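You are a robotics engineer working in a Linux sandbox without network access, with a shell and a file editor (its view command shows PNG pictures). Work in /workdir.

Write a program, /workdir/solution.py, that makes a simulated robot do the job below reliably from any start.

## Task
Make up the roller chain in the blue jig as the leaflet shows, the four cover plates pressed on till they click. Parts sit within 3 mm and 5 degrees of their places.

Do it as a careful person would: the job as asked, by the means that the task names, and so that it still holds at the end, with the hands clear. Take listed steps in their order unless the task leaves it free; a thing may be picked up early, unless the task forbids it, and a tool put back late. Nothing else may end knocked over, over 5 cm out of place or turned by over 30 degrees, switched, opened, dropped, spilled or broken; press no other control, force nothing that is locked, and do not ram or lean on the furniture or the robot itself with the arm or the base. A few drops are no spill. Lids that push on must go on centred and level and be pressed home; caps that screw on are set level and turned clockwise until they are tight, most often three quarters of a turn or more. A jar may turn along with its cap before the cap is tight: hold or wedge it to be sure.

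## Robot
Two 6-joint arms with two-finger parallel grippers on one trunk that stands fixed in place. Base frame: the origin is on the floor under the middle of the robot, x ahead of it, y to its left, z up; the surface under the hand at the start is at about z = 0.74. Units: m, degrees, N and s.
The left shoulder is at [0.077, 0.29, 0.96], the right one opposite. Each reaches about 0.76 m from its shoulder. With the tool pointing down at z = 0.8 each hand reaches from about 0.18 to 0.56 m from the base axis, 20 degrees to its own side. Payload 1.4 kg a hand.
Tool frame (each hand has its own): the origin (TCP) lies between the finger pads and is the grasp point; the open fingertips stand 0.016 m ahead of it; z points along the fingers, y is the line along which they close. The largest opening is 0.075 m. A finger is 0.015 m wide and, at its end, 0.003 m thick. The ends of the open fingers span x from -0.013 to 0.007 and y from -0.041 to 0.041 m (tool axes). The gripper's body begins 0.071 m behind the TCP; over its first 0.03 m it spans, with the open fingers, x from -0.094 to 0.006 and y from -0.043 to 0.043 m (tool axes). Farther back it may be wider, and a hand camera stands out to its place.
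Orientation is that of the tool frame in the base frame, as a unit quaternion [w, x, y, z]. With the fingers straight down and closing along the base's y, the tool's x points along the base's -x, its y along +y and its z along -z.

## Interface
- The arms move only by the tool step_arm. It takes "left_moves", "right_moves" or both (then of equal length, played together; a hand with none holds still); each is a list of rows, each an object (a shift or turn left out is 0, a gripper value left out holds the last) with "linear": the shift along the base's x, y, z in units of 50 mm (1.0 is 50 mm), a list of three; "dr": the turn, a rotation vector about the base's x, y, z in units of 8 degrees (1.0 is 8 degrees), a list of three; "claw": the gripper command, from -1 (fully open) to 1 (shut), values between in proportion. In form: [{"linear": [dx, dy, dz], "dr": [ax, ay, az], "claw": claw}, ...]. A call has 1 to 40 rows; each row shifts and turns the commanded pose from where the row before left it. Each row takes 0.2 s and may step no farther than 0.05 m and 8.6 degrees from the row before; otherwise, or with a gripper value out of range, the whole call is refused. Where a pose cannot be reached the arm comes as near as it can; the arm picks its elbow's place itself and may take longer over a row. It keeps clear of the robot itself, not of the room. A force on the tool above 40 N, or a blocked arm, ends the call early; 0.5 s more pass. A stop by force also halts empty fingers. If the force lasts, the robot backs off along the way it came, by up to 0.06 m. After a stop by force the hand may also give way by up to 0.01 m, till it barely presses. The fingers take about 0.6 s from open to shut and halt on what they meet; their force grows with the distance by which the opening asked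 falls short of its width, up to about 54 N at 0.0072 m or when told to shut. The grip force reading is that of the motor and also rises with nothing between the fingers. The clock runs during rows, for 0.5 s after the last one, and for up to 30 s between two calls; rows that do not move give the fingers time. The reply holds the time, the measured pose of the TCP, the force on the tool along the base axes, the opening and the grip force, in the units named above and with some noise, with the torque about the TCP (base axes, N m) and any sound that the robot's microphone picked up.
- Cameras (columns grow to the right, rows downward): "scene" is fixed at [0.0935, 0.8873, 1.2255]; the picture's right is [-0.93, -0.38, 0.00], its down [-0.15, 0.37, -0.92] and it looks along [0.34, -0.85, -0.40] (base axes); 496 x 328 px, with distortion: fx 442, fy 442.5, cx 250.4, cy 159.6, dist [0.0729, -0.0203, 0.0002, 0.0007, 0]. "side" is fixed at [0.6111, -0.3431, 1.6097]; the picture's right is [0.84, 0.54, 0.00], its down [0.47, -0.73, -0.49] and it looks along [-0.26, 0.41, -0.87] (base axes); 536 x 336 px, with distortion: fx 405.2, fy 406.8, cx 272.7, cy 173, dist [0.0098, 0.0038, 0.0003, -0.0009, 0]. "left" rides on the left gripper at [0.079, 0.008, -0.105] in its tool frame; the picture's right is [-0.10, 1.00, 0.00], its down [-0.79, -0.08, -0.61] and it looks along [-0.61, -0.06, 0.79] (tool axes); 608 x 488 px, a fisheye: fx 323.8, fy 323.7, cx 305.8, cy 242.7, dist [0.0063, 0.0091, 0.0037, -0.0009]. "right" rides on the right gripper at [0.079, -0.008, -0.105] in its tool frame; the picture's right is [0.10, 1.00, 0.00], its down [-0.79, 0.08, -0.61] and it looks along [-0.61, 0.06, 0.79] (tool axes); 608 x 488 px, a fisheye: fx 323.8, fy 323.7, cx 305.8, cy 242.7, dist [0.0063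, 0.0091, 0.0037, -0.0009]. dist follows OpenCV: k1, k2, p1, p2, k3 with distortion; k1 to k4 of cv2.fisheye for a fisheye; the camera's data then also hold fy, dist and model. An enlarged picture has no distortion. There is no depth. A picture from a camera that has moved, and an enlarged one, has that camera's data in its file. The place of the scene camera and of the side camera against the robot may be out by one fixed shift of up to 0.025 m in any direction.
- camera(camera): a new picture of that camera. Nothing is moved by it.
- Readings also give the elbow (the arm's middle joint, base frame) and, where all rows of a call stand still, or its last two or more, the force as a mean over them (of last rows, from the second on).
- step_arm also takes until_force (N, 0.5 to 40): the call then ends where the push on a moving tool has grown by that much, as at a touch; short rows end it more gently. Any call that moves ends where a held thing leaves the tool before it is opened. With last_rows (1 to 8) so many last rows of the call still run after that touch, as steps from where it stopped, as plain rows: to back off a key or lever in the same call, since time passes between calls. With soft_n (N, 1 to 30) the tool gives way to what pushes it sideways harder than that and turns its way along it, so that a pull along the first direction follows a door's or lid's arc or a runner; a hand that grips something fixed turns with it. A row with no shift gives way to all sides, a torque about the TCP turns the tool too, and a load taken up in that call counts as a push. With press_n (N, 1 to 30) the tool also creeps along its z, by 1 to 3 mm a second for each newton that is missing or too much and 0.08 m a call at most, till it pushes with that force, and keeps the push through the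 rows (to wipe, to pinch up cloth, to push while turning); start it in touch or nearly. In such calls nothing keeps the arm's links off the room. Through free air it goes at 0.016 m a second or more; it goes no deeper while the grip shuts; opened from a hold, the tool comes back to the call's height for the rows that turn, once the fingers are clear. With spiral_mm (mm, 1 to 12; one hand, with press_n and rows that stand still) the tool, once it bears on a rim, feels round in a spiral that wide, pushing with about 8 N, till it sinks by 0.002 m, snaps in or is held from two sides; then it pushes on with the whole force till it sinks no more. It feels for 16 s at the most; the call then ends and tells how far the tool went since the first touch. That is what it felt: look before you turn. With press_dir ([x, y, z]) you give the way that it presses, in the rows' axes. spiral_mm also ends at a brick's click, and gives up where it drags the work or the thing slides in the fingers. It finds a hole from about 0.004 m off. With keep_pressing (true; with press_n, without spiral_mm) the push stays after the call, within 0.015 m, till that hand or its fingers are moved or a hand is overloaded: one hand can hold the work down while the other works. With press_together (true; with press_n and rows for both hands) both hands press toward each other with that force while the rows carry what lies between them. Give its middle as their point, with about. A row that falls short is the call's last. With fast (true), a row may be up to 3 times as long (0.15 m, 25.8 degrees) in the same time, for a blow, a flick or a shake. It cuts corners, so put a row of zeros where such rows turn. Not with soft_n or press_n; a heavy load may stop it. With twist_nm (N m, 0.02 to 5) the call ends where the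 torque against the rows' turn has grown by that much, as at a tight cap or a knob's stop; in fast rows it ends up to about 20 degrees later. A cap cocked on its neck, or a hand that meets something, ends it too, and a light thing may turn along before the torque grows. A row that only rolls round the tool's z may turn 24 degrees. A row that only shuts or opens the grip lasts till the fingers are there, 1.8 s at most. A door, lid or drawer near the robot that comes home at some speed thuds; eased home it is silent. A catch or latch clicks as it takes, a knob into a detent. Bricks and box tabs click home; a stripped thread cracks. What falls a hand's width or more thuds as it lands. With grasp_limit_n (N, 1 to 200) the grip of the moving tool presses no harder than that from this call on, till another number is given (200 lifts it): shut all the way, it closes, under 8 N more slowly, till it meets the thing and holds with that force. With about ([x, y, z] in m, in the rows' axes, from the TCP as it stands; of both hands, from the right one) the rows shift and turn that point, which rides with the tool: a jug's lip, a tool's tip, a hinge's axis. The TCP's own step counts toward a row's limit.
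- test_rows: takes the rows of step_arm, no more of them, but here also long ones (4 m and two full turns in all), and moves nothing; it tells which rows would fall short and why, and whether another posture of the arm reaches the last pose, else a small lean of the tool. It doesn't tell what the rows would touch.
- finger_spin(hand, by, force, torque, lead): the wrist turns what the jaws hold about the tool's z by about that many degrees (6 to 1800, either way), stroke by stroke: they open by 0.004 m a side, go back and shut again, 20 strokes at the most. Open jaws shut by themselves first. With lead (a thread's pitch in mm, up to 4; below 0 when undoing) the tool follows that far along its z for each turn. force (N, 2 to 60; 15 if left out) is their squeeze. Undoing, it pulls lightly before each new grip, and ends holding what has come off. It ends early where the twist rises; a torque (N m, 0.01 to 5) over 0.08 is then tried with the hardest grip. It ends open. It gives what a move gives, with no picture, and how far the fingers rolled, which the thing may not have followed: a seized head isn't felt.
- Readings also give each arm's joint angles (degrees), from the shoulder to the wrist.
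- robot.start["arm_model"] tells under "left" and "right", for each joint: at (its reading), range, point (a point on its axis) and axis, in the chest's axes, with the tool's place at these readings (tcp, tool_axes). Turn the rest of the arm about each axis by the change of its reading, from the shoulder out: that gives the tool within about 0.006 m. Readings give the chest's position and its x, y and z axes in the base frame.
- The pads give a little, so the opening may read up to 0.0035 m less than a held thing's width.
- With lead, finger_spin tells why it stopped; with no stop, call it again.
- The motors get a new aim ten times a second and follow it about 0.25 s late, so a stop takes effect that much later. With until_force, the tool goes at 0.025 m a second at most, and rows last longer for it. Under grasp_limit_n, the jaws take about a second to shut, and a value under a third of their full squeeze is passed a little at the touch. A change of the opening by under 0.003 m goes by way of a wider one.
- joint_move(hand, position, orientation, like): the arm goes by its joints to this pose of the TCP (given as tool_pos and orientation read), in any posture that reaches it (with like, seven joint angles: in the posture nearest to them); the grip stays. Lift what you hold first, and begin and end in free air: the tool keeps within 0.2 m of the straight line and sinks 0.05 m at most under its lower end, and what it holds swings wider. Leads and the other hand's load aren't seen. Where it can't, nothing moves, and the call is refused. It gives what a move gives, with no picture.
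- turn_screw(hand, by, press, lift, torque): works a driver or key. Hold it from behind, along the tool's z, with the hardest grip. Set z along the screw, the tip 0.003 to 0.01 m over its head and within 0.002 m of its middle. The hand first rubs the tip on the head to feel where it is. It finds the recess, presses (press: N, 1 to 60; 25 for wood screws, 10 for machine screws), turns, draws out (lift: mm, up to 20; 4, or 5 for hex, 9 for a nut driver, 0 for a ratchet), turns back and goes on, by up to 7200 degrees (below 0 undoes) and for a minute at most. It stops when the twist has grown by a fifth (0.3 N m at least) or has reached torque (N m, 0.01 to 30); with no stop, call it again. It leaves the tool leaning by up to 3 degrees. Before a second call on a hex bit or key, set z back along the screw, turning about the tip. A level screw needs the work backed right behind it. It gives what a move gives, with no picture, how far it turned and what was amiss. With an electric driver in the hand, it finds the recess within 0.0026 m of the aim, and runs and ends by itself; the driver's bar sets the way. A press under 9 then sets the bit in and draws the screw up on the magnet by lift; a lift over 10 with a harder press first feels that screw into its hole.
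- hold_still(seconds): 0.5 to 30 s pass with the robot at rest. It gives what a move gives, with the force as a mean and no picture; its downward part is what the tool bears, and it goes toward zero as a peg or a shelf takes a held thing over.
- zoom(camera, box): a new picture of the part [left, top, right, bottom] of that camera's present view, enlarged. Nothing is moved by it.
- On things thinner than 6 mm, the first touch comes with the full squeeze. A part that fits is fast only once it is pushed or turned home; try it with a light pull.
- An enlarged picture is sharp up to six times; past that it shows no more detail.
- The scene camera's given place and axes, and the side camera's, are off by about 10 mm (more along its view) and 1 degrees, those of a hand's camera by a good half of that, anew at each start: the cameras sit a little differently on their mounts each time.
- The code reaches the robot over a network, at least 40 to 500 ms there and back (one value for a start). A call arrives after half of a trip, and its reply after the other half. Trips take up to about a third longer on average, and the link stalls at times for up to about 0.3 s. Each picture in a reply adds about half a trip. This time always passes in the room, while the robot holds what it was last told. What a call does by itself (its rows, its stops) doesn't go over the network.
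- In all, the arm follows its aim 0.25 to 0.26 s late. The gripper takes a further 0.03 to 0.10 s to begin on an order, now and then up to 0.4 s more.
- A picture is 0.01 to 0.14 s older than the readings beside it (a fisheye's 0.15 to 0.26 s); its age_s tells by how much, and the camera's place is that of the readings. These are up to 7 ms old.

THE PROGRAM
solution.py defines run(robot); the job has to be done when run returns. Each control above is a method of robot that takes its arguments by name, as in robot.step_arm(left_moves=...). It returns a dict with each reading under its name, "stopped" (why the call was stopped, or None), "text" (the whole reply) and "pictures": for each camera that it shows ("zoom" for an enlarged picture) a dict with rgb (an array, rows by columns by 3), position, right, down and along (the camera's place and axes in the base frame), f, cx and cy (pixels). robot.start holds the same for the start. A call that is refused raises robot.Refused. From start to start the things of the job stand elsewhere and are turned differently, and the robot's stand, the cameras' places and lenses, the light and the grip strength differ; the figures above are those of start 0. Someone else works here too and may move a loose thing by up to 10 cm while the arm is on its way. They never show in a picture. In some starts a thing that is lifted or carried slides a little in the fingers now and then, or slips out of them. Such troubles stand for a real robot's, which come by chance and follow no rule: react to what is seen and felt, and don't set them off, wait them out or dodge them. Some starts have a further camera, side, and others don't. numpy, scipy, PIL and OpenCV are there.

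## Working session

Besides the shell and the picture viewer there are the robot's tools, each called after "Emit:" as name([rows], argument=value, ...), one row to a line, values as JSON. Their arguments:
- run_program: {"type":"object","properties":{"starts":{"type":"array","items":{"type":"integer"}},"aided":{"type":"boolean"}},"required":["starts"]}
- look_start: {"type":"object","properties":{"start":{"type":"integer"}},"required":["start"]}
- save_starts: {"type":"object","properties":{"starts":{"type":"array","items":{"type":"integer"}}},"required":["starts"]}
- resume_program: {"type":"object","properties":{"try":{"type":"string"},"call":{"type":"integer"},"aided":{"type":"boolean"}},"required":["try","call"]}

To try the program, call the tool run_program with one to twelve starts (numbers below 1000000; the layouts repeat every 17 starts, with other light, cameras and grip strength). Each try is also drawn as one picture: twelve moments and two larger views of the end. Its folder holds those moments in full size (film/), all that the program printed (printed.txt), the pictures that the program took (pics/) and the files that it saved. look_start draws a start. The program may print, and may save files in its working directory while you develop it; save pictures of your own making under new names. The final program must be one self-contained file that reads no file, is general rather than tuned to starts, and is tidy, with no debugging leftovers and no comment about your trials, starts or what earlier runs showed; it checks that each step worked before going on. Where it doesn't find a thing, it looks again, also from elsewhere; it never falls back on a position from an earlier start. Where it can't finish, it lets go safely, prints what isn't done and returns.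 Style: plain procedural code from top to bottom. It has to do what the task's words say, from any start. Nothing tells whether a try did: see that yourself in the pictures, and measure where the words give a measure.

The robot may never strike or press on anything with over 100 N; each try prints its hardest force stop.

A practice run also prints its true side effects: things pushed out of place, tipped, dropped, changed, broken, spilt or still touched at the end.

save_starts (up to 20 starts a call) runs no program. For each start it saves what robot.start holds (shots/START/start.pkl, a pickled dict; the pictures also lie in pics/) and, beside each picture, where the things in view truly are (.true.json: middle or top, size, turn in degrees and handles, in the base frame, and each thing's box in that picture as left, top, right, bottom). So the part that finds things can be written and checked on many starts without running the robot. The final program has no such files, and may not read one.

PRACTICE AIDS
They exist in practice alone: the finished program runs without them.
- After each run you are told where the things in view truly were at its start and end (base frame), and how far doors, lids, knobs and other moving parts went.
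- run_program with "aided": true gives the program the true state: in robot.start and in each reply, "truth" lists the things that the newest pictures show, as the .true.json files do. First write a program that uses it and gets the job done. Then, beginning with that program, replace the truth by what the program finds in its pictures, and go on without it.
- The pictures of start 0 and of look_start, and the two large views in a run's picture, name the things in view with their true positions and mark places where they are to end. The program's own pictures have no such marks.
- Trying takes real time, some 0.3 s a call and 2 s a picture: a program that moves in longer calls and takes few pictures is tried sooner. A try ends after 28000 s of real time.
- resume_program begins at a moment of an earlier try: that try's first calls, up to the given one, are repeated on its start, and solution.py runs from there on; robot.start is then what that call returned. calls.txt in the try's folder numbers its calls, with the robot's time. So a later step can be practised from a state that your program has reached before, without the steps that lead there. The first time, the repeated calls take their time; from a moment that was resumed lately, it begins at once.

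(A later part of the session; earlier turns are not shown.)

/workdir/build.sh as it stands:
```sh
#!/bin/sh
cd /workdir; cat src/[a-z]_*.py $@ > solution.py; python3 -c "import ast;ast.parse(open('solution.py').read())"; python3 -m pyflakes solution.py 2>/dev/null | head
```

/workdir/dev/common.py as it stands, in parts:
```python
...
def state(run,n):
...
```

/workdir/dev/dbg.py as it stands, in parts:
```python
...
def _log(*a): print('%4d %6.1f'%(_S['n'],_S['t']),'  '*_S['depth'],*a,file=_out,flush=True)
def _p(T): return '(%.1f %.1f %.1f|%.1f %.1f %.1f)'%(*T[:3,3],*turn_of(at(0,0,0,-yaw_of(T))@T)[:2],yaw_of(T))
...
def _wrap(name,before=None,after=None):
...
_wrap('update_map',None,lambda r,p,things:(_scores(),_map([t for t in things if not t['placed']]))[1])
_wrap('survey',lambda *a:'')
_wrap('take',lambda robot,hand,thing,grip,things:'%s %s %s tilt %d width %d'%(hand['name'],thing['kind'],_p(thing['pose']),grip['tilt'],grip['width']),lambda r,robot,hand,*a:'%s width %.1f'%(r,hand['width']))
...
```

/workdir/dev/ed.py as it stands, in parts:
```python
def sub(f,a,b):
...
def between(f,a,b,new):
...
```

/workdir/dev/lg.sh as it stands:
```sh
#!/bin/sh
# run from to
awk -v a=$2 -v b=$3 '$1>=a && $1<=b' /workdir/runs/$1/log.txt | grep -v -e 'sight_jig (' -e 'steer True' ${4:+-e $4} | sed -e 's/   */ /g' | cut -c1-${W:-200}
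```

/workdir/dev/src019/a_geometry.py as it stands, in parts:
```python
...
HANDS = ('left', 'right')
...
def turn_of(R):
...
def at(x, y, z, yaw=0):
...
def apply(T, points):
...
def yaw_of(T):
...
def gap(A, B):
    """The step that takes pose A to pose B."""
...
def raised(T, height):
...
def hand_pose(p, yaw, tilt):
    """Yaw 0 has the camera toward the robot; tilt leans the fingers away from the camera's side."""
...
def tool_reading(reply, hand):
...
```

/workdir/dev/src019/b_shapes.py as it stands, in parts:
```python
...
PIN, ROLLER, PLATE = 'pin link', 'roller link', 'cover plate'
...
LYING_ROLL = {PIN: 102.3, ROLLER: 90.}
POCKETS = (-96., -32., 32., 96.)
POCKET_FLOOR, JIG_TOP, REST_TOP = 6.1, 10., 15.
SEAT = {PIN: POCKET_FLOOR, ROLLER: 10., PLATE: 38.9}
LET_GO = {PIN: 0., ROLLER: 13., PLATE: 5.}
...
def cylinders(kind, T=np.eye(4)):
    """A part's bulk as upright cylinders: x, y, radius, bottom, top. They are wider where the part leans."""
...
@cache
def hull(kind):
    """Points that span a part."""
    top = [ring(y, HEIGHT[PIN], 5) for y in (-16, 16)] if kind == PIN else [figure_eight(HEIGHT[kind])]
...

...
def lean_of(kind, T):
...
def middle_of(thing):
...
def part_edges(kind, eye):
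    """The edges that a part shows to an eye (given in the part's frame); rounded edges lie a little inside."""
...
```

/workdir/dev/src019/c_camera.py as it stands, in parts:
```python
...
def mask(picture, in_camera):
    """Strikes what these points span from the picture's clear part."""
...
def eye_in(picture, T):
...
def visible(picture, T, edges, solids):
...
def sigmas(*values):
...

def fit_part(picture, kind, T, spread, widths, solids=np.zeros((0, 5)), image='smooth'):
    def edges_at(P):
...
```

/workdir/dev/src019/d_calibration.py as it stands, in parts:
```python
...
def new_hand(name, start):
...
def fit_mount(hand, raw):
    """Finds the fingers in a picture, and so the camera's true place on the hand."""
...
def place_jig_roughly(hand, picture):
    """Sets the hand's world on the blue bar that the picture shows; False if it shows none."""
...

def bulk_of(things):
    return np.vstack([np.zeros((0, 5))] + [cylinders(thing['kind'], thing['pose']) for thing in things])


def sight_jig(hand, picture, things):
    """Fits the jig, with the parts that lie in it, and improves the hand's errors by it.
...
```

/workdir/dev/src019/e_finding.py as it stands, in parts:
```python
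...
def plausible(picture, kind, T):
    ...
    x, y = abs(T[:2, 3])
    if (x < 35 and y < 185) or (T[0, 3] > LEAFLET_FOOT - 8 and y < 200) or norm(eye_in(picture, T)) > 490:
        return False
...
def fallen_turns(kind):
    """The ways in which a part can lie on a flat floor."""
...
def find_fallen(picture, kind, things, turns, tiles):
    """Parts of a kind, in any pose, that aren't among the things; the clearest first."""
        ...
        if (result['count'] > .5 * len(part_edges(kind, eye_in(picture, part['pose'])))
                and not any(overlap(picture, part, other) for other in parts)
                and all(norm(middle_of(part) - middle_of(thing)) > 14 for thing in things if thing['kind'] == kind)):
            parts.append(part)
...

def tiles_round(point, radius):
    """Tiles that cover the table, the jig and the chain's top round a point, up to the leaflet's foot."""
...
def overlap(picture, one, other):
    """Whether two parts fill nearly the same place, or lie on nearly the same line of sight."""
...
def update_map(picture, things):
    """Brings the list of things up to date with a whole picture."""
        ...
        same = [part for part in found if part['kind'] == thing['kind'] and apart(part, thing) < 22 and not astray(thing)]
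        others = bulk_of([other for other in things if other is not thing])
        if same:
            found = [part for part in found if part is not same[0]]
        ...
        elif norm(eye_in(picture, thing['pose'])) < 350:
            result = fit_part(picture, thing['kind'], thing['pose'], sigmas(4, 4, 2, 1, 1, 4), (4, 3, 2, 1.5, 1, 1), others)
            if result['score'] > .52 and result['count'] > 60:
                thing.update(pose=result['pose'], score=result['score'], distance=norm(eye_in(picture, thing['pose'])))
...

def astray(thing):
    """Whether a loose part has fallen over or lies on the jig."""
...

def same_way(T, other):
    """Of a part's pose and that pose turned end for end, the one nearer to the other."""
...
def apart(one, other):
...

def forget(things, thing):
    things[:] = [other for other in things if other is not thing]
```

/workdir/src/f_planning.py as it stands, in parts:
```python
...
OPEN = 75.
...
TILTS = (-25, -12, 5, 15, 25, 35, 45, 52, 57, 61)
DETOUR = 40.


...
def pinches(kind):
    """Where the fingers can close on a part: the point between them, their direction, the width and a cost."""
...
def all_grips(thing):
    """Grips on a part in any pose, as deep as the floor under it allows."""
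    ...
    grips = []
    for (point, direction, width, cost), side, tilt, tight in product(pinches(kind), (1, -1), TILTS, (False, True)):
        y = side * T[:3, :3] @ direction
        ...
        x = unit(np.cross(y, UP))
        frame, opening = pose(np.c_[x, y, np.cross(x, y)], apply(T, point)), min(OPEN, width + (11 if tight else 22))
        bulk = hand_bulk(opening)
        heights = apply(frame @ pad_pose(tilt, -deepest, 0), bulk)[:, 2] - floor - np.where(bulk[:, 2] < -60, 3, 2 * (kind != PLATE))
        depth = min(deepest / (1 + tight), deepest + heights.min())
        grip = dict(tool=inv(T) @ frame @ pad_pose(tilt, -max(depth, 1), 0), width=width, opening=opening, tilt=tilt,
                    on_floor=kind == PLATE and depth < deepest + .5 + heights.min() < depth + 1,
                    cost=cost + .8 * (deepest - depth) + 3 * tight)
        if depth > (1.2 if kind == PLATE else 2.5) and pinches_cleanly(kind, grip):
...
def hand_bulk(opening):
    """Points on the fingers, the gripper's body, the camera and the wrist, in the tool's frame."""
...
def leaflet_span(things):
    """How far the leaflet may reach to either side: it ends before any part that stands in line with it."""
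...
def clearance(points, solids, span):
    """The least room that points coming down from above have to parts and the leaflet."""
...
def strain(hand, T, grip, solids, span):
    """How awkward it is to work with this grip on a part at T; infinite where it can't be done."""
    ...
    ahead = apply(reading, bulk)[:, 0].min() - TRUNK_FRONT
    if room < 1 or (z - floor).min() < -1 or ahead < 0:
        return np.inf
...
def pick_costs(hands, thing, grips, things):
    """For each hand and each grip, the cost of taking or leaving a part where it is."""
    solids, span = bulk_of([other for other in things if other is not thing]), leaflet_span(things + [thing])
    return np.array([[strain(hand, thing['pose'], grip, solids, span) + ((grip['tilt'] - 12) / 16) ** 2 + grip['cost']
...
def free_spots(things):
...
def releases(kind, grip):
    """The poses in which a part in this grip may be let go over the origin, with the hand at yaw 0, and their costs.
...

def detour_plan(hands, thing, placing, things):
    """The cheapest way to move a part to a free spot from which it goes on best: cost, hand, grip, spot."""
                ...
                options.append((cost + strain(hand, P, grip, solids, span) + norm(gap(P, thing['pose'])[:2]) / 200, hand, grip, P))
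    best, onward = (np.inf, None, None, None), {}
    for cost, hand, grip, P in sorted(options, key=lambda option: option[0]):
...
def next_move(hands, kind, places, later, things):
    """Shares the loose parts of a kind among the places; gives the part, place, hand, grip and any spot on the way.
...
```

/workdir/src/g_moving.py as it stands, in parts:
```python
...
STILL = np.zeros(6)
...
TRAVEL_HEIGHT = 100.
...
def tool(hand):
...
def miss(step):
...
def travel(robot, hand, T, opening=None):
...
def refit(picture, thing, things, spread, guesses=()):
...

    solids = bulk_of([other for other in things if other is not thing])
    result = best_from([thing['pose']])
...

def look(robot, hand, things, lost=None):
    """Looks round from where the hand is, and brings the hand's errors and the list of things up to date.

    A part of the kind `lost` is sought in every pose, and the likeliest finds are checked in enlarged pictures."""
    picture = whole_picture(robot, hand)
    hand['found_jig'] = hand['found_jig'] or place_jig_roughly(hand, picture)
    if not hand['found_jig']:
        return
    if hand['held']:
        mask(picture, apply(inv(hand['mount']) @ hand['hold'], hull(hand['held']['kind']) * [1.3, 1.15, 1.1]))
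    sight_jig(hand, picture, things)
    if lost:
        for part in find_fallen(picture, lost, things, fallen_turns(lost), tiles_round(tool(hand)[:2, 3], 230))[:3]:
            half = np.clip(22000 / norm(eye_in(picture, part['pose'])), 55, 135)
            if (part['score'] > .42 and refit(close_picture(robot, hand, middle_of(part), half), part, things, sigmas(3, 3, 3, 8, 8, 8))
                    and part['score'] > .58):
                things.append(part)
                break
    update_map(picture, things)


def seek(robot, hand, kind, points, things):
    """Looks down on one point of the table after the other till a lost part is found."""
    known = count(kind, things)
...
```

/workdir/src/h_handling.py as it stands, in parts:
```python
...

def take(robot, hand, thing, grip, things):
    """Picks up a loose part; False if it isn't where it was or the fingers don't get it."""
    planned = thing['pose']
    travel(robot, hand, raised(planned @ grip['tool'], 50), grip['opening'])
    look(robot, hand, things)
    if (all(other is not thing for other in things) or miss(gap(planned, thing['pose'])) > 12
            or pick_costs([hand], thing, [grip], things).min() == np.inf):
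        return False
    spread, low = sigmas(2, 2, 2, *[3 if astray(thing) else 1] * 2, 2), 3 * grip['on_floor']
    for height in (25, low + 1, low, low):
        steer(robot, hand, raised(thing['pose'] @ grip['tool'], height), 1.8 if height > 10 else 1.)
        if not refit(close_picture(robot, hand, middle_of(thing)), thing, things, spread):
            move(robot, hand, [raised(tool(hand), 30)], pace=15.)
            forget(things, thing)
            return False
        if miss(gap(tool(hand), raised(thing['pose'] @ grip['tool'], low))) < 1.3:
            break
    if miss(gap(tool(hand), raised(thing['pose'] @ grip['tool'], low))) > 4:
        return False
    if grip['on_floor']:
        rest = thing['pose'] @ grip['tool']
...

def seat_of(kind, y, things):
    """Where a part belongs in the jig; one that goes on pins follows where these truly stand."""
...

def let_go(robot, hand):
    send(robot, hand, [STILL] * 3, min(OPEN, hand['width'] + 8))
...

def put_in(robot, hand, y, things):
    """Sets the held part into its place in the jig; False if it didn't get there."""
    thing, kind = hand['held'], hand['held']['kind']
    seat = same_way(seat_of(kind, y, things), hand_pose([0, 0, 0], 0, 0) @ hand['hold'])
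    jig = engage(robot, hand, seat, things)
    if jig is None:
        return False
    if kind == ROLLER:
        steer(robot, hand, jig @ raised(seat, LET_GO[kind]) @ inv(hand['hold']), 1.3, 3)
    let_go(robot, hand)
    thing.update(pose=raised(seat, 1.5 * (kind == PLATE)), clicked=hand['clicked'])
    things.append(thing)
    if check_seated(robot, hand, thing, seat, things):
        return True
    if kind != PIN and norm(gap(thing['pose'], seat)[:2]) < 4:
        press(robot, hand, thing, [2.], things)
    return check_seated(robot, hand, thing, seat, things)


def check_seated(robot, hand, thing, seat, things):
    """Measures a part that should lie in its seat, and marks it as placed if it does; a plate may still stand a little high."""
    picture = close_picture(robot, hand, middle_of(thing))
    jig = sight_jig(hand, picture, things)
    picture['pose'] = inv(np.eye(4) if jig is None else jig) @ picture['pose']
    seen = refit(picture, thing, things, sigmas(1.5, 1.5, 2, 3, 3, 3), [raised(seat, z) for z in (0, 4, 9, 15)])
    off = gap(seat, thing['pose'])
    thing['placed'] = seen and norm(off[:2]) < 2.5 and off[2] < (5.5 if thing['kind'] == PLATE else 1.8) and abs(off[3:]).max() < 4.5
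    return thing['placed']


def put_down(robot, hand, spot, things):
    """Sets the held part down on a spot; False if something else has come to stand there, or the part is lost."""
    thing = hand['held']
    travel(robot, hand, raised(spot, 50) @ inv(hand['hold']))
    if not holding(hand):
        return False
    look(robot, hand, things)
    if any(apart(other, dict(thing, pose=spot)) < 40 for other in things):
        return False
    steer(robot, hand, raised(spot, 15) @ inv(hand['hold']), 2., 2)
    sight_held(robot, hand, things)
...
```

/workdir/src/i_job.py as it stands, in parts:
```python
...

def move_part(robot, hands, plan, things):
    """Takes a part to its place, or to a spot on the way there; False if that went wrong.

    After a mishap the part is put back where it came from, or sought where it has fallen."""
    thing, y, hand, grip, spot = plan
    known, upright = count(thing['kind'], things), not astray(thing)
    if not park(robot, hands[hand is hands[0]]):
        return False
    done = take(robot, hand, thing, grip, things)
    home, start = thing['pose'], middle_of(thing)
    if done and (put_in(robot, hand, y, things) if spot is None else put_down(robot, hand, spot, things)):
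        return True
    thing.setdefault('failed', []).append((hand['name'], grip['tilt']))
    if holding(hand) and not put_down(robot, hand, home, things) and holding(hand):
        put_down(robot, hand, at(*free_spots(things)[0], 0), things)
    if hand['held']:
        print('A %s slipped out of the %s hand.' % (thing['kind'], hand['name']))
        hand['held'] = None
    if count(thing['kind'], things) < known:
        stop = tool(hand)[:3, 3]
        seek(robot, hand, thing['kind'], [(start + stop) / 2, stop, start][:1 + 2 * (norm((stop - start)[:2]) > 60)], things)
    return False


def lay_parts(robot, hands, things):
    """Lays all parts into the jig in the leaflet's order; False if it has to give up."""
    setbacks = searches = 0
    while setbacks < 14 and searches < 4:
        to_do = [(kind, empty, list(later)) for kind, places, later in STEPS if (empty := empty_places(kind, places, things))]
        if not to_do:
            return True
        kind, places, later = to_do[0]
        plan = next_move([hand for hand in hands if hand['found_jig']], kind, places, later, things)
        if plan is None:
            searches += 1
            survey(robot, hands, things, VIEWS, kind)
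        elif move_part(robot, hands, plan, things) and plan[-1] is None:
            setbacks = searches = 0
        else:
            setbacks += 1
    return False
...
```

View /workdir/dev/a.jpg

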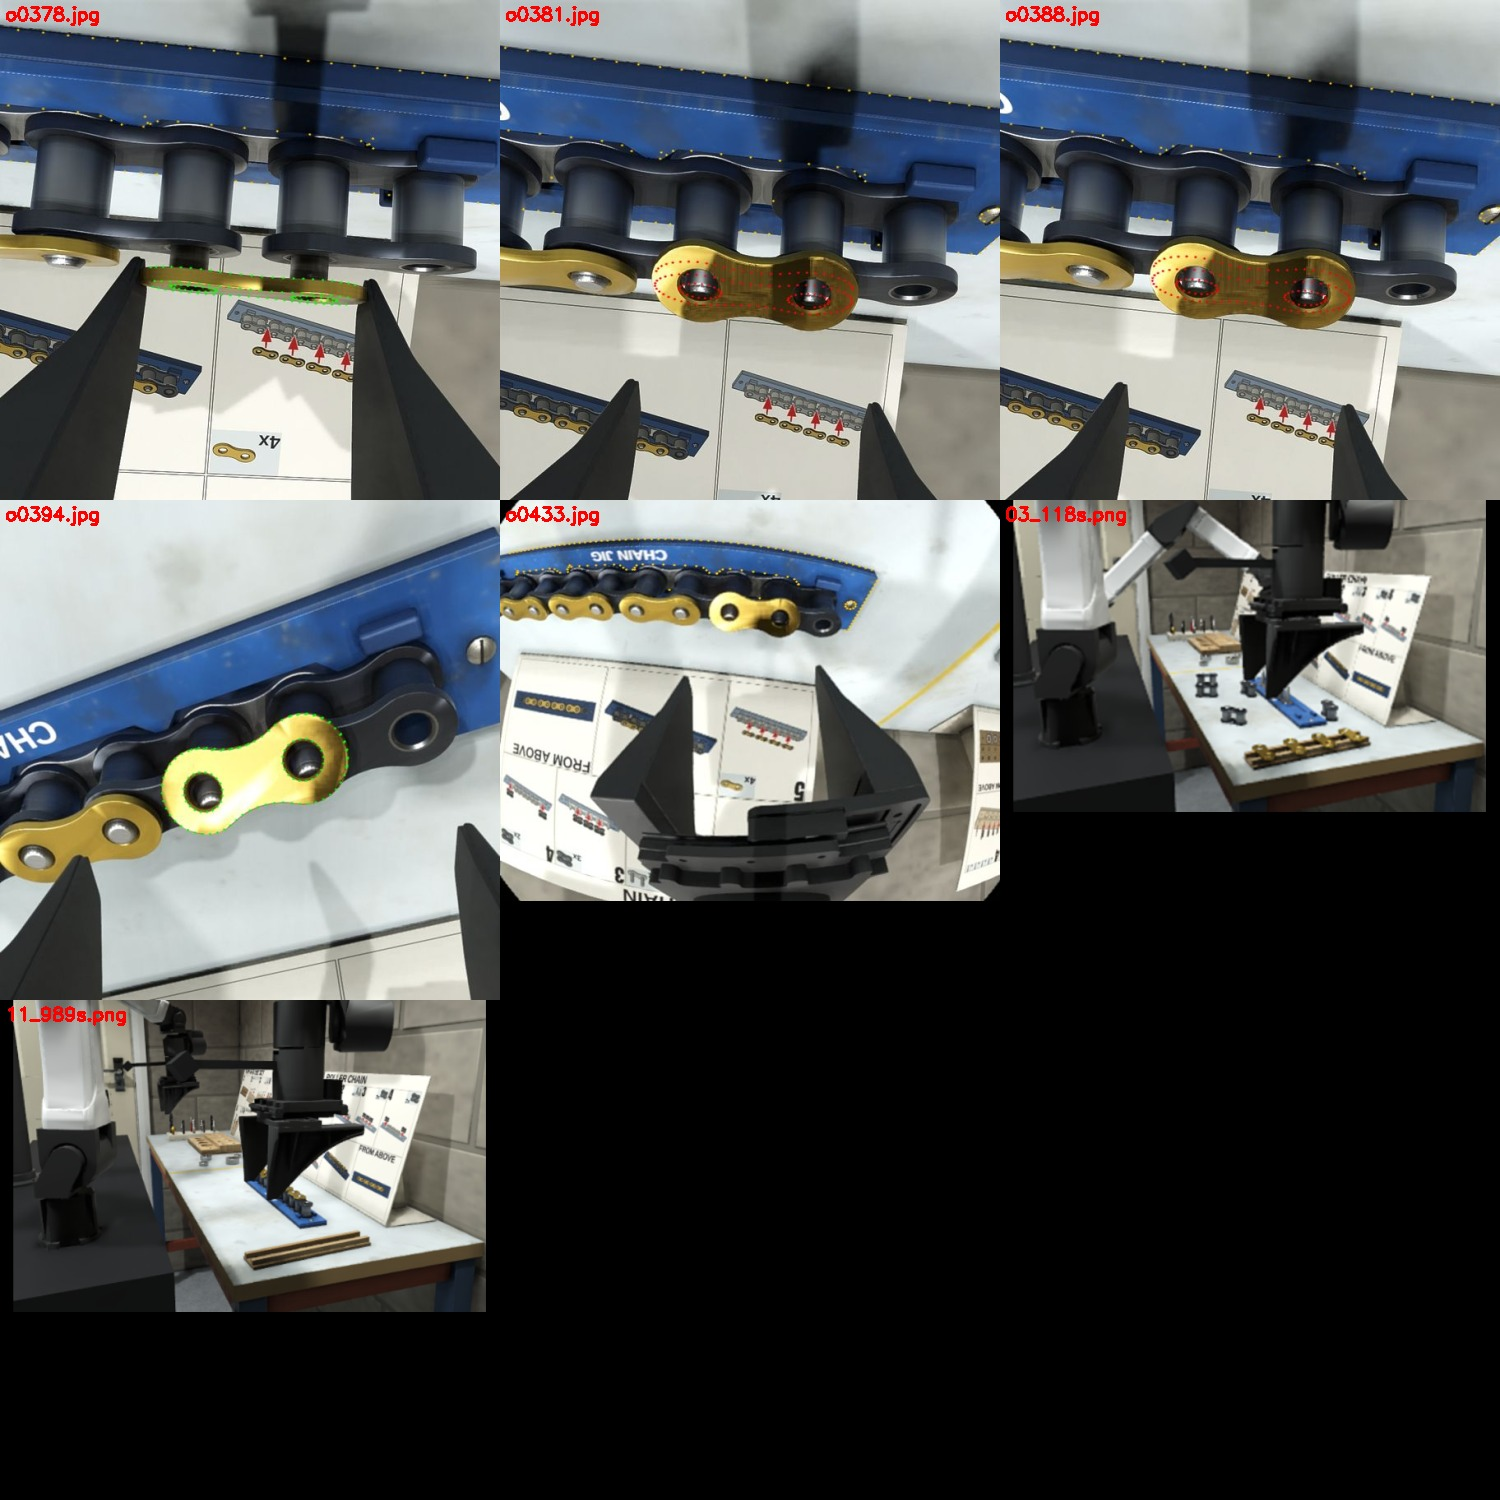

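```bash
cd /workdir; W=150 dev/lg.sh 019_start10 96 124 | grep -e map -e take -e refit -e steer; echo; W=150 dev/lg.sh 019_start10 224 240;  echo; W=150 dev/lg.sh 019_start13 196 210; echo; W=150 dev/lg.sh 019_start7 166 180; echo;  W=150 dev/lg.sh 019_start8 72 104
```

```text
 96 160.7 <update_map c(-151,-276,15) c(-93,-283,15) c(-35,-290,14) c(22,-296,14) p(-96,226,0) p~(37,-98,0) r(-164,-179,2) r(-72,69,0) r(-157,-14,0) r
 98 164.7 <refit True (-96.2 226.0 -0.4|-0.1 -0.4 153.1) 0.79 0.79
 100 166.5 <refit True (-96.7 225.1 -0.3|-0.1 -0.6 153.2) 0.81 0.81
 103 169.3 <refit True (-96.7 225.4 -0.2|-0.1 -0.6 153.2) 0.80 0.80
 104 171.7 <take True width 40.6
 118 197.8 take right pin link (37.6 -98.5 0.3|0.1 -0.1 51.2) tilt 35 width 10
 120 202.0 <update_map c(-151,-276,15) c(-93,-283,15) c(-35,-290,14) c(22,-296,14) r(-164,-179,2) r(-73,70,0) r(-157,-14,0) r(87,15,0) r(136,298,0)
 120 202.0 <take False width 32.3
 123 206.8 <refit True (-31.4 79.6 13.3|-0.5 -107.1 -0.4) 0.52 0.56 0.56 0.47
 124 206.8 <refit True (-13.7 -182.5 46.2|5.5 92.2 89.7) 0.45 0.45 0.45 0.45

 224 368.9 <refit True (88.7 18.6 -1.4|0.1 0.2 22.3) 0.75 0.76
 226 370.8 <refit True (91.8 19.9 -2.1|0.8 -0.4 22.0) 0.61 0.61 0.63 0.63
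 228 372.6 <refit False (91.8 19.9 -2.1|0.8 -0.4 22.0) 0.00 0.00 0.00 0.00
 229 374.6 <take False width 74.9
 229 374.6 seek roller link [ 90.0 18.1]
 231 378.1 <find_fallen 0.72(-18,16,19 l79) 0.64(-19,-23,25 l78) 0.61(89,17,13 l0)
 232 378.1 <refit True (-32.1 16.9 17.1|-0.4 79.0 0.1) 0.48 0.65 0.47 0.54
 232 378.1 <update_map c(-151,-274,15) c(-94,-282,13) c(-37,-285,14) c(18,-289,14) r~(-32,15,16) r(88,18,0)
 232 378.1 take left roller link (-32.4 16.0 16.4|-0.3 79.1 0.2) tilt 52 width 58
 234 391.4 <update_map c(-151,-274,15) c(-94,-282,13) c(-37,-285,14) c(18,-289,14) r(90,16,0)
 234 391.4 <take False width 68.5
 234 391.4 seek roller link [-26.9 16.2]
 236 397.3 <find_fallen 0.45(-20,7,24 l86) 0.39(-25,44,27 l12) 0.38(-22,-71,24 l12)
 237 397.3 <refit False (-6.4 7.9 23.9|-7.0 -86.5 2.8) 0.33 0.32 0.37 0.34
 237 397.3 <update_map c(-151,-274,15) c(-94,-282,13) c(-37,-285,14) c(18,-289,14) r(87,19,0)
 237 397.3 take left roller link (87.3 19.1 -0.5|0.1 -0.0 22.1) tilt 45 width 58
 239 407.6 <update_map c(-151,-274,15) c(-94,-282,13) c(-37,-285,14) c(18,-289,14) r(88,16,-1)

 196 297.2 <update_map c(-152,-245,15) c(-93,-254,15) c(-35,-263,15) c(22,-272,14) r(-79,-28,0) r(-77,46,0)
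 198 301.4 <sight_held in jig (28.7 250.5 12.3|-0.6 -1.1 174.3) hold (8.6 -4.0 37.5|-45.5) 0.76 0.80
 200 305.1 <move touch miss [-0.7 1.5 -2.0 0.1 0.1 0.2] F [7.7, 2.7, -1.4]
 202 308.2 <put_down True
 202 308.2 take left roller link (-77.3 46.6 -0.3|0.1 0.2 127.8) tilt 20 width 58
 204 311.7 <update_map c(-152,-245,15) c(-93,-254,15) c(-35,-263,15) c(22,-272,14) r(-77,-27,0) r(-76,46,0) r(29,250,0)
 206 316.0 <refit False (-76.1 46.1 -0.4|-0.1 -0.3 127.6) 0.07 0.06 0.11 0.07
 207 318.1 <take False width 74.9
 207 318.1 seek roller link [-75.6 46.7]
 209 320.3 <find_fallen 0.62(-109,121,14 l1) 0.31(-25,125,23 l1) 0.30(-229,-118,12 l83)
 210 320.3 <refit True (-108.7 121.4 0.6|0.4 -0.2 150.4) 0.31 0.26 0.84 0.84
 210 320.3 <update_map c(-152,-245,15) c(-93,-254,15) c(-35,-263,15) c(22,-272,14) r(-78,-26,1) r(29,250,0) r(-109,121,0)
 210 320.3 take left roller link (30.0 250.1 0.0|0.0 0.0 172.0) tilt 20 width 58

 166 285.2 <sight_held in jig (0.1 -95.6 6.9|0.1 0.8 179.2) hold (22.5 0.3 29.9|-44.5) 0.39 0.70
 168 290.6 check_seated 
 169 290.6 <check_seated True (0.5 -96.1 6.5|0.2 -0.3 179.8) 0.29 0.70
 169 290.6 <put_in True
 169 290.6 take right roller link (-148.4 176.7 1.7|-0.2 0.1 -94.4) tilt 15 width 58
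 171 296.5 <update_map c(-34,-266,15) c(24,-261,15) c(83,-257,15) c(-92,-270,15) r(-145,179,0) r(168,320,-1) r(-155,-126,2) r(79,2,-1) r(-183,-295,2)
 171 296.5 <take False width 74.5
 171 296.5 take right roller link (-183.5 -295.5 2.9|0.1 0.4 -19.9) tilt 15 width 58
 173 304.2 <update_map c(-34,-266,15) c(24,-261,15) c(83,-257,15) c(-92,-271,15) r(-145,179,0) r(168,320,-1) r(-152,-127,0) r(79,2,-1) r(-180,-296,0)
 175 308.4 <refit False (-180.0 -296.0 0.3|0.2 0.5 -18.5) 0.08 0.08 0.09 0.09
 176 311.0 <take False width 74.5
 176 311.0 seek roller link [-180.7 -296.6]
 178 312.9 <find_fallen 0.58(-155,-242,14 l0) 0.47(-88,-353,12 l72) 0.46(-49,-353,13 l72)
 179 312.9 <refit True (-156.2 -241.9 1.4|0.3 -0.5 156.4) 0.18 0.37 0.73 0.73
 179 312.9 <update_map c(-33,-265,15) c(24,-261,15) c(83,-257,15) c(-91,-270,14) r(-145,179,0) r(168,320,-1) r(-152,-127,0) r(79,2,-1) r(-155,-242,0)
 179 312.9 take right roller link (-155.7 -242.4 0.1|-0.0 -0.1 156.5) tilt 15 width 58

 72 124.1 <refit True (14.7 249.9 -1.4|0.5 0.4 37.6) 0.83 0.83
 76 128.8 <refit True (14.2 249.3 -1.2|0.5 0.4 37.6) 0.81 0.81
 77 131.4 <take True width 40.7
 77 131.4 put_in -32
 79 137.0 <sight_held in jig (-3.0 -31.6 22.7|0.8 0.7 0.2) hold (21.8 0.3 32.8|-39.8) 0.85 0.23
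 83 141.8 <sight_held in jig (-0.8 -31.9 10.8|0.2 0.3 -0.0) hold (21.9 0.3 32.7|-39.9) 0.87 0.50
 86 148.1 <move touch miss [-0.2 -0.8 -3.3 0.1 0.2 -0.0] F [-9.3, 7.0, 0.9]
 87 148.1 <sight_held in jig (0.4 -31.9 8.2|-0.1 -0.3 0.1) hold (21.9 0.3 32.6|-39.9) 0.85 0.19
 89 152.2 check_seated 
 90 152.2 <check_seated True (0.6 -32.1 6.3|0.2 0.4 0.3) 0.22 0.76
 90 152.2 <put_in True
 90 152.2 take left pin link (196.2 295.1 -0.1|0.2 -0.1 -164.4) tilt 61 width 10
 92 161.4 <sight_jig None 0.00 0.00 0.00 0.00
 92 161.4 <update_map c(-153,-247,15) c(-95,-245,15) c(-36,-240,15) c(21,-236,15) p(201,297,-2) r(-164,-133,1) r(-131,-31,0) r(-75,56,1) r(64,-5,0) r(
 92 161.4 <take False width 21.8
 92 161.4 take left pin link (201.5 298.0 -2.5|-0.5 -0.1 -157.3) tilt 61 width 10
 94 167.5 <sight_jig None 0.00 0.00 0.00 0.00
 94 167.5 <update_map c(-153,-247,15) c(-95,-245,15) c(-36,-240,15) c(21,-236,15) p(201,298,-1) r(-164,-133,1) r(-131,-31,0) r(-75,56,1) r(64,-5,0) r(
 96 170.1 <refit True (201.5 298.7 -2.2|-0.5 0.1 -157.5) 0.81 0.81
 101 176.1 <refit True (201.2 298.3 -1.3|-0.4 0.3 -157.5) 0.80 0.80
 102 178.7 <take True width 8.5
 102 178.7 put_down (-150.1 110.0 0.1|-0.2 -0.3 -150.0)
 104 184.0 <update_map c(-153,-247,15) c(-95,-245,15) c(-36,-240,15) c(21,-236,15) r(-164,-133,1) r(-129,-28,0) r(-74,59,0) r(64,-5,0) r(-67,-123,1)
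```

```bash
cd /workdir; export OMP_NUM_THREADS=1; cat > /tmp/e.py <<'EOF'
exec(open('/workdir/dev/ed.py').read())
sub('src/e_finding.py',"if (x < 35 and y < 185)","if (x < 40 and y < 188)")
sub('src/e_finding.py','''                and not any(overlap(picture, part, other) for other in parts)
                and all(''','''                and not any(overlap(picture, part, other) for other in parts) and not sunk(part, things)
                and all(''')
sub('src/e_finding.py','''def tiles_round(''','''def sunk(part, things):
    """Whether a part would lie inside the table, the jig or a roller link."""
    points, solids = apply(part['pose'], hull(part['kind'])), bulk_of([thing for thing in things if thing['kind'] == ROLLER])
    x, y, z = points.T
    inside = np.minimum(solids[:, 2] - norm(points[:, None, :2] - solids[:, :2], axis=-1), solids[:, 4] - z[:, None])
    return (np.where((abs(x) < 26) & (abs(y) < 175), POCKET_FLOOR, -3) - z).max() > 4 or inside.max(initial=0) > 5


def tiles_round(''')
between('src/g_moving.py','def look(robot','def seek(','''def look(robot, hand, things, lost=None):
    """Looks round from where the hand is, and brings the hand's errors and the list of things up to date.

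    A part of the kind `lost` that isn't found upright is sought in every pose; enlarged pictures check the likeliest finds."""
    picture = whole_picture(robot, hand)
    hand['found_jig'] = hand['found_jig'] or place_jig_roughly(hand, picture)
    if not hand['found_jig']:
        return
    if hand['held']:
        mask(picture, apply(inv(hand['mount']) @ hand['hold'], hull(hand['held']['kind']) * [1.3, 1.15, 1.1]))
    sight_jig(hand, picture, things)
    known = count(lost, things)
    update_map(picture, things)
    if lost and count(lost, things) <= known:
        for part in find_fallen(picture, lost, things, fallen_turns(lost), tiles_round(tool(hand)[:2, 3], 230))[:3]:
            half = np.clip(22000 / norm(eye_in(picture, part['pose'])), 55, 135)
            if (part['score'] > .42 and refit(close_picture(robot, hand, middle_of(part), half), part, things, sigmas(3, 3, 3, 8, 8, 8))
                    and part['score'] > .58 and not sunk(part, things)):
                things.append(dict(part, placed=seated(part, things)))
                break


''')
sub('src/c_camera.py','''def fit_part(''','''def share_seen(picture, thing, things):
    """The share of a thing's edges that neither the gripper nor another thing hides."""
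    edges = part_edges(thing['kind'], eye_in(picture, thing['pose']))
    return len(visible(picture, thing['pose'], edges, bulk_of(things, but=thing))) / len(edges)


def fit_part(''')
sub('src/d_calibration.py','''def bulk_of(things):
    return np.vstack([np.zeros((0, 5))] + [cylinders(thing['kind'], thing['pose']) for thing in things])


''','')
sub('src/b_shapes.py','''@cache
def hull(''','''def bulk_of(things, but=None):
    return np.vstack([np.zeros((0, 5))] + [cylinders(thing['kind'], thing['pose']) for thing in things if thing is not but])


@cache
def hull(''')
sub('src/b_shapes.py',"POCKETS = (-96., -32., 32., 96.)\n","POCKETS = (-96., -32., 32., 96.)\nPLACES = {PIN: POCKETS, ROLLER: (-128., -64., 0., 64., 128.), PLATE: POCKETS}\n")
sub('src/e_finding.py',"        others = bulk_of([other for other in things if other is not thing])\n","")
sub('src/e_finding.py',"(4, 3, 2, 1.5, 1, 1), others)","(4, 3, 2, 1.5, 1, 1),\n                              bulk_of(things, but=thing))")
sub('src/g_moving.py',"solids = bulk_of([other for other in things if other is not thing])","solids = bulk_of(things, but=thing)")
sub('src/f_planning.py',"bulk_of([other for other in things if other is not thing]), leaflet_span","bulk_of(things, but=thing), leaflet_span")
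# seats
s=open('/workdir/src/h_handling.py').read(); a=s.index('def seat_of('); b=s.index('def let_go(')
seat=s[a:b]; open('/workdir/src/h_handling.py','w').write(s[:a]+s[b:])
sub('src/e_finding.py','def astray(',seat+'''def nearest_seat(thing, things):
    y = min(PLACES[thing['kind']], key=lambda y: abs(y - thing['pose'][1, 3]))
    return same_way(seat_of(thing['kind'], y, things), thing['pose'])


def seated(thing, things):
    """Whether a part lies in one of its kind's places in the jig; a plate may still stand a little high."""
    off = gap(nearest_seat(thing, things), thing['pose'])
    return norm(off[:2]) < 2.5 and abs(off[2]) < (5.5 if thing['kind'] == PLATE else 1.8) and abs(off[3:]).max() < 4.5


def astray(''')
between('src/h_handling.py','def put_in(','def put_down(','''def put_in(robot, hand, y, things):
    """Sets the held part into its place in the jig; False if it didn't get there. One that sticks on the pins is pushed down."""
    thing, kind = hand['held'], hand['held']['kind']
    seat = same_way(seat_of(kind, y, things), hand_pose([0, 0, 0], 0, 0) @ hand['hold'])
    jig = engage(robot, hand, seat, things)
    if jig is None:
        return False
    if kind == ROLLER:
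        steer(robot, hand, jig @ raised(seat, LET_GO[kind]) @ inv(hand['hold']), 1.3, 3)
    let_go(robot, hand)
    thing.update(pose=raised(seat, 1.5 * (kind == PLATE)), clicked=hand['clicked'])
    things.append(thing)
    if check_seated(robot, hand, thing, things):
        return True
    if kind != PIN and listed(thing, things) and norm(gap(thing['pose'], seat)[:2]) < 4 and lean_of(kind, thing['pose']) < 12:
        press(robot, hand, thing, [2.], things)
        return check_seated(robot, hand, thing, things)
    return False


def check_seated(robot, hand, thing, things):
    """Measures a part that should lie in the jig, and marks whether it does; one that isn't there at all is forgotten."""
    picture = close_picture(robot, hand, middle_of(thing))
    jig = sight_jig(hand, picture, things)
    picture['pose'] = inv(np.eye(4) if jig is None else jig) @ picture['pose']
    guesses = [raised(nearest_seat(thing, things), z) for z in (0, 4, 9, 15)]
    seen = refit(picture, thing, things, sigmas(1.5, 1.5, 2, 3, 3, 3), guesses)
    thing['placed'] = seen and seated(thing, things)
    if not seen:
        forget(things, thing)
    return thing['placed']


def inspect(robot, hands, things):
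    """Checks the parts that lie uppermost in the jig; one that has gone is sought nearby."""
    for hand, other, side in zip(hands, hands[::-1], (1, -1)):
        chain = [thing for thing in things if thing['placed']]
        tops = [thing for thing in chain if side * (thing['pose'][1, 3] + 16) > 0
                and not any(apart(thing, cover) < 40 and SEAT[cover['kind']] > SEAT[thing['kind']] for cover in chain)]
        for thing in tops if tops and hand['found_jig'] and park(robot, other) else []:
            travel(robot, hand, hand_pose([-10, thing['pose'][1, 3], TRAVEL_HEIGHT], 0, 25), OPEN)
            if not check_seated(robot, hand, thing, things) and not listed(thing, things):
                seek(robot, hand, thing['kind'], [middle_of(thing)], things)


''')
sub('src/e_finding.py','def forget(','''def listed(thing, things):
    return any(other is thing for other in things)


def forget(''')
between('src/h_handling.py','def take(','    if miss(gap(tool(hand), raised(thing[\'pose\'] @ grip[\'tool\'], low))) > 4','''def take(robot, hand, thing, grip, things):
    """Picks up a loose part; False if it isn't where it was or the fingers don't get it."""
    planned = thing['pose']
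    travel(robot, hand, raised(planned @ grip['tool'], 50), grip['opening'])
    look(robot, hand, things)
    reach = apply(thing['pose'] @ grip['tool'], hand_bulk(grip['opening']))
    if (not listed(thing, things) or miss(gap(planned, thing['pose'])) > 12
            or clearance(reach, bulk_of(things, but=thing), leaflet_span(things)) < -3):
        return False
    spread, low = sigmas(2, 2, 2, *[3 if astray(thing) else 1] * 2, 2), 3 * grip['on_floor']
    for height in (25, low + 1, low, low):
        steer(robot, hand, raised(thing['pose'] @ grip['tool'], height), 1.8 if height > 10 else 1.)
        picture = close_picture(robot, hand, middle_of(thing))
        if share_seen(picture, thing, things) > .35 and not refit(picture, thing, things, spread):
            move(robot, hand, [raised(tool(hand), 30)], pace=15.)
            forget(things, thing)
            return False
        if miss(gap(tool(hand), raised(thing['pose'] @ grip['tool'], low))) < 1.3:
            break
''')
# planning
sub('src/f_planning.py',"side, tilt, tight in product(pinches(kind), (1, -1), TILTS, (False, True)):","side, tilt, (play, dearer, most) in product(pinches(kind), (1, -1), TILTS, FITS):")
sub('src/f_planning.py',"min(OPEN, width + (11 if tight else 22))","min(OPEN, width + play)")
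sub('src/f_planning.py',"depth = min(deepest / (1 + tight), deepest + heights.min())","depth = min(most * deepest, deepest + heights.min())")
sub('src/f_planning.py',"+ 3 * tight)","+ dearer)")
sub('src/f_planning.py',"DETOUR = 40.\n","FITS = ((22, 0., 1.), (11, 3., .5), (5, 9., .5))    # how much wider the fingers open, a cost, and how deep they go\nDETOUR = 40.\n")
sub('src/f_planning.py',"if room < 1 or","if room < -.5 or")
between('src/f_planning.py','def detour_plan(','    best, onward =','''def set_downs(hand, grip, release, near, things):
    """The free poses on the table for a part in this grip, each with its cost; `release` is such a pose at the origin."""
    solids, span = bulk_of(things), leaflet_span(things)
    poses = [at(*spot, 0, yaw) @ release for spot in free_spots(things) for yaw in range(-100, 101, 20)]
    return [(strain(hand, P, grip, solids, span) + norm(P[:2, 3] - near[:2]) / 200, P) for P in poses]


def handy_spot(hand, things):
    """The nearest pose on the table in which the hand can leave what it holds."""
    grip = dict(tool=inv(hand['hold']), tilt=20, opening=min(OPEN, hand['width'] + 8))
    upright = at(0, 0, 0, yaw_of(hand_pose([0, 0, 0], 0, 0) @ hand['hold']))
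    release = min(releases(hand['held']['kind'], grip), key=lambda option: option[1], default=[upright])[0]
    return min(set_downs(hand, grip, release, tool(hand)[:2, 3], things), key=lambda option: option[0])[1]


def detour_plan(hands, thing, placing, things):
    """The cheapest way to move a part to a free spot from which it goes on best: cost, hand, grip, spot."""
    kind, others, grips = thing['kind'], [other for other in things if other is not thing], all_grips(thing)
    options = []
    for hand, costs in zip(hands, pick_costs(hands, thing, grips, things)):
        takes = sorted(((cost + more, grip, T) for cost, grip in zip(costs, grips) if cost < np.inf
                        for T, more in releases(kind, grip)), key=lambda take: take[0])
        for cost, grip, T in takes[:8] + [take for take in takes[8:] if lean_of(kind, take[2]) > 40][:2]:
            options += [(cost + more, hand, grip, P) for more, P in set_downs(hand, grip, T, middle_of(thing), others)]
''')
between('src/i_job.py','def move_part(',None,'''def move_part(robot, hands, plan, things):
    """Takes a part to its place, or to a spot on the way there; False if that went wrong.

    After a mishap the part is set down again or sought where it has fallen, and the chain is checked."""
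    thing, y, hand, grip, spot = plan
    kind, known = thing['kind'], count(thing['kind'], things)
    if not park(robot, hands[hand is hands[0]]):
        return False
    from_jig = on_jig(thing)
    taken = take(robot, hand, thing, grip, things)
    start = middle_of(thing)
    done = taken and (put_in(robot, hand, y, things) if spot is None else put_down(robot, hand, spot, things))
    if not done:
        thing.setdefault('failed', []).append((hand['name'], grip['tilt']))
        free_hand(robot, hand, things)
    if not done and count(kind, things) < known:
        stop = tool(hand)[:3, 3]
        seek(robot, hand, kind, [stop, (start + stop) / 2, start][:1 + 2 * (norm((stop - start)[:2]) > 60)], things)
    if from_jig or (taken and not done):
        inspect(robot, hands, things)
    return done


def free_hand(robot, hand, things):
    """Leaves what a hand holds on the table."""
    for _ in range(4):
        if holding(hand):
            put_down(robot, hand, handy_spot(hand, things), things)
    if hand['held']:
        print('A %s slipped out of the %s hand.' % (hand['held']['kind'], hand['name']))
        hand['held'] = None


def lay_parts(robot, hands, things):
    """Lays all parts into the jig in the leaflet's order; False if it has to give up."""
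    setbacks = searches = 0
    while setbacks < 16 and searches < 4:
        to_do = [(kind, empty, list(later)) for kind, places, later in STEPS if (empty := empty_places(kind, places, things))]
        if not to_do:
            return True
        kind, places, later = to_do[0]
        ready = [hand for hand in hands if hand['found_jig']]
        plan = ready and next_move(ready, kind, places, later, things)
        if not plan:
            searches += 1
            survey(robot, hands, things, VIEWS, kind)
        elif move_part(robot, hands, plan, things) and plan[-1] is None:
            setbacks = searches = 0
        else:
            setbacks += 1
    return False


def press_home(robot, hands, plate, things):
    """Presses a plate, harder each time, till it has clicked and is seen to lie on the roller links."""
    hand = press_plan([hand for hand in hands if hand['found_jig']], plate, things)[0]
    for forces in ((4, 6, 9), (6, 9, 13), (9, 13, 18)):
        if not park(robot, hands[hand is hands[0]]):
            break
        press(robot, hand, plate, forces, things)
        if not check_seated(robot, hand, plate, things):
            break
        if plate['clicked'] and plate['pose'][2, 3] < SEAT[PLATE] + 1.2:
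            return True
    return False


def make_chain(robot, hands, things):
    """Lays the parts and presses the plates; a plate that comes off meanwhile is laid again."""
    for _ in range(3):
        if not lay_parts(robot, hands, things):
            return
        plates = sorted((thing for thing in things if thing['placed'] and thing['kind'] == PLATE), key=lambda plate: -plate['pose'][1, 3])
        for plate in plates:
            plate['home'] = plate.get('home') or press_home(robot, hands, plate, things)
        if all(plate['placed'] for plate in plates):
            return


def run(robot):
    hands, things = [new_hand(name, robot.start) for name in HANDS], []
    for hand in hands:
        fit_mount(hand, hand['lens'])
    try:
        survey(robot, hands, things, VIEWS[:3])
        make_chain(robot, hands, things)
    except robot.Refused as refusal:
        print('The robot refused a call: %s' % refusal)
    for hand in sorted(hands, key=holding, reverse=True):
        free_hand(robot, hand, things)
        park(robot, hand)
    for kind, places in PLACES.items():
        for y in empty_places(kind, places, things):
            print('Not done: no %s at %.0f mm from the middle of the jig.' % (kind, y))
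    for plate in things:
        if plate['kind'] == PLATE and plate['placed'] and not plate.get('home'):
            print('Not done: the cover plate at %.0f mm from the middle of the jig is not pressed home.' % plate['pose'][1, 3])
''')
between('src/e_finding.py','def astray(','def same_way','''def on_jig(thing):
    x, y, _ = abs(middle_of(thing))
    return x < 38 and y < 185


def astray(thing):
    """Whether a loose part has fallen over or lies on the jig."""
    return not thing['placed'] and (lean_of(thing['kind'], thing['pose']) > 7 or on_jig(thing))


''')
sub('dev/dbg.py',"_wrap('survey',lambda *a:'')","_wrap('survey',lambda *a:''); _wrap('inspect',lambda *a:'')")
EOF
python3 /tmp/e.py; ./build.sh dev/dbg.py; cat > dev/t1.py <<'EOF'
exec(open('/workdir/dev/common.py').read())
for n in (394,433):
    s=state('019_start11',n); t0=time.time(); m=next_move(s['hands'],PLATE,[96.],[],s['things'])
    print(time.time()-t0, m and (m[2]['name'],{k:v for k,v in m[3].items() if k!='tool'},m[4][:3,3], turn_of(m[4]), (m[0]['pose']@m[3]['tool'])[:3]))
EOF
python3 dev/t1.py; python3 dev/plan1.py 8 9
```

```text
5.086545705795288 ('left', {'width': 58.0, 'opening': 63.0, 'tilt': 25, 'on_floor': np.False_, 'cost': 10.6}, array([-105.00,   70.00,    0.56]), array([   0.02,    0.00, -160.00]), array([[-0.91,  0.01,  0.42, -7.89],
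       [-0.01,  1.00, -0.03, 95.68],
       [-0.42, -0.03, -0.91, 57.16]]))
6.023532390594482 ('left', {'width': 58.0, 'opening': 69.0, 'tilt': 15, 'on_floor': np.False_, 'cost': 7.6}, array([-104.99,   70.08,    1.04]), array([   1.89,    1.96, -111.98]), array([[-0.94, -0.19,  0.27, -7.66],
       [-0.21,  0.98, -0.06, 96.91],
       [-0.26, -0.11, -0.96, 57.97]]))
8 7s pL25:0 pL35:0 pL45:0 [pL61 w10 c9 13+0 (201,295)->(-150,110 l0)] pR30:0 rL30:0 rR35:0 rR45:17 rL25:0 rR25:0 cR30:0 cR35:0 cR45:1 [cR25 w58 c0 0+0 (22,-234)->(-150,-90 l0)] cL25:0
9 7s pL10:0 pL15:0 pL20:0 pL35:0 rL10:0 rR30:0 [rL25 w26 c3 0+0 (123,323)->(90,310 l0)] [rR52 w26 c3 1+0 (171,-279)->(-105,-110 l0)] rR10:0 rR5:0 rL25:0 cR10:0 cR15:0 cR25:0 cR40:0
```

```bash
cd /workdir; cat > dev/drop.py <<'EOF'

# ---- practice drops: opens the fingers somewhere on a carry
_D=dict(rng=None,armed=False,left=3)
_send=send
def send(robot, hand, steps, opening=None):
    if _D['rng'] is None: _D['rng']=np.random.default_rng(int(abs(hand['reading'][:3,3]).sum()*1000)%99991)
    if _D['armed'] and holding(hand) and len(steps)>8:
        _D['armed']=False; r=_D['rng']; n=len(steps)
        if _D['left'] and r.random()<.3:
            _D['left']-=1
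            k=int(n*r.uniform(.6,1.)) if r.random()<.7 else int(n*r.uniform(.25,.6))
            claws=[1.]*k+[1-2*min(OPEN,hand['width']+7)/OPEN]*3
            st=list(steps[:k+1])+[STILL]*2
            rows=[{'linear': (s[:3] / 50).tolist(), 'dr': (s[3:] / 8).tolist(),'claw':c} for s,c in zip(st,claws)]
            for first in range(0,len(rows),40): reply=robot.step_arm(**{hand['name']+'_moves':rows[first:first+40]})
            hand['reading']=tool_reading(reply,hand['name']); _log('DROP',hand['held']['kind'],_p(tool(hand)@hand['hold']))
            _send(robot,hand,[STILL]*2,OPEN)
            reply=_send(robot,hand,[STILL]*1,OPEN); hand['width']=0.
            return dict(reply,stopped='dropped')
    return _send(robot,hand,steps,opening)
_take2=take
def take(*a):
    r=_take2(*a); _D['armed']=r; return r
EOF
cat dev/sm.py; ./build.sh dev/dbg.py dev/drop.py
```

```text
import sys,re,glob
for d in sorted(sum([glob.glob('/workdir/runs/%s*'%a) for a in sys.argv[1:]],[])):
    try: L=open(d+'/log.txt').read().split('\n')
    except Exception: print(d,'no log'); continue
    out=[];pecks=0
    for l in L:
        n=l[:4].strip(); t=l[12:].strip()
        if m:=re.match(r'take (\w)\w+ (\w).*tilt (-?\d+) width (\d+)',t): out.append(' %s%s%s%s'%(m[2],m[1].upper(),m[3],'' if m[4] in('42','58') else 'x')); pecks=0
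        elif t.startswith('<take False'): out.append('[TAKE-FAIL@%s]'%n)
        elif t.startswith('<move touch'): pecks+=1
        elif t.startswith('<put_in'): out.append(':%d'%pecks if 'True' in t else '[PUT-FAIL%d@%s]'%(pecks,n))
        elif t.startswith('<put_down'): out.append('>dn' if 'True' in t else '[DOWN-FAIL@%s]'%n)
        elif t.startswith('survey'): out.append(' S')
        elif t.startswith('erect'): out.append(' E@'+n)
        elif t.startswith('<press'): out.append(' P'+('+' if 'True' in t else '-'))
        elif t.startswith('<check_seated'):
            if 'False' in t: out.append('[UNSEATED@%s]'%n)
            elif out[-1][:2]==' P': out.append(t.split()[4].split('|')[0])
        elif t.startswith('!!'):
            if 'left the tool' in t: out.append('[SLIP@%s]'%n)
            elif 'stopped' in t: out.append('[STOP@%s]'%n)
            if 'thud' in t: out.append('[thud@%s]'%n)
    try: pr=' | '.join(x for x in open(d+'/printed.txt').read().strip().split('\n') if 'slipped' not in x)[-200:]
    except Exception: pr=''
    print(d.split('/')[-1],''.join(out),'||',pr)
```

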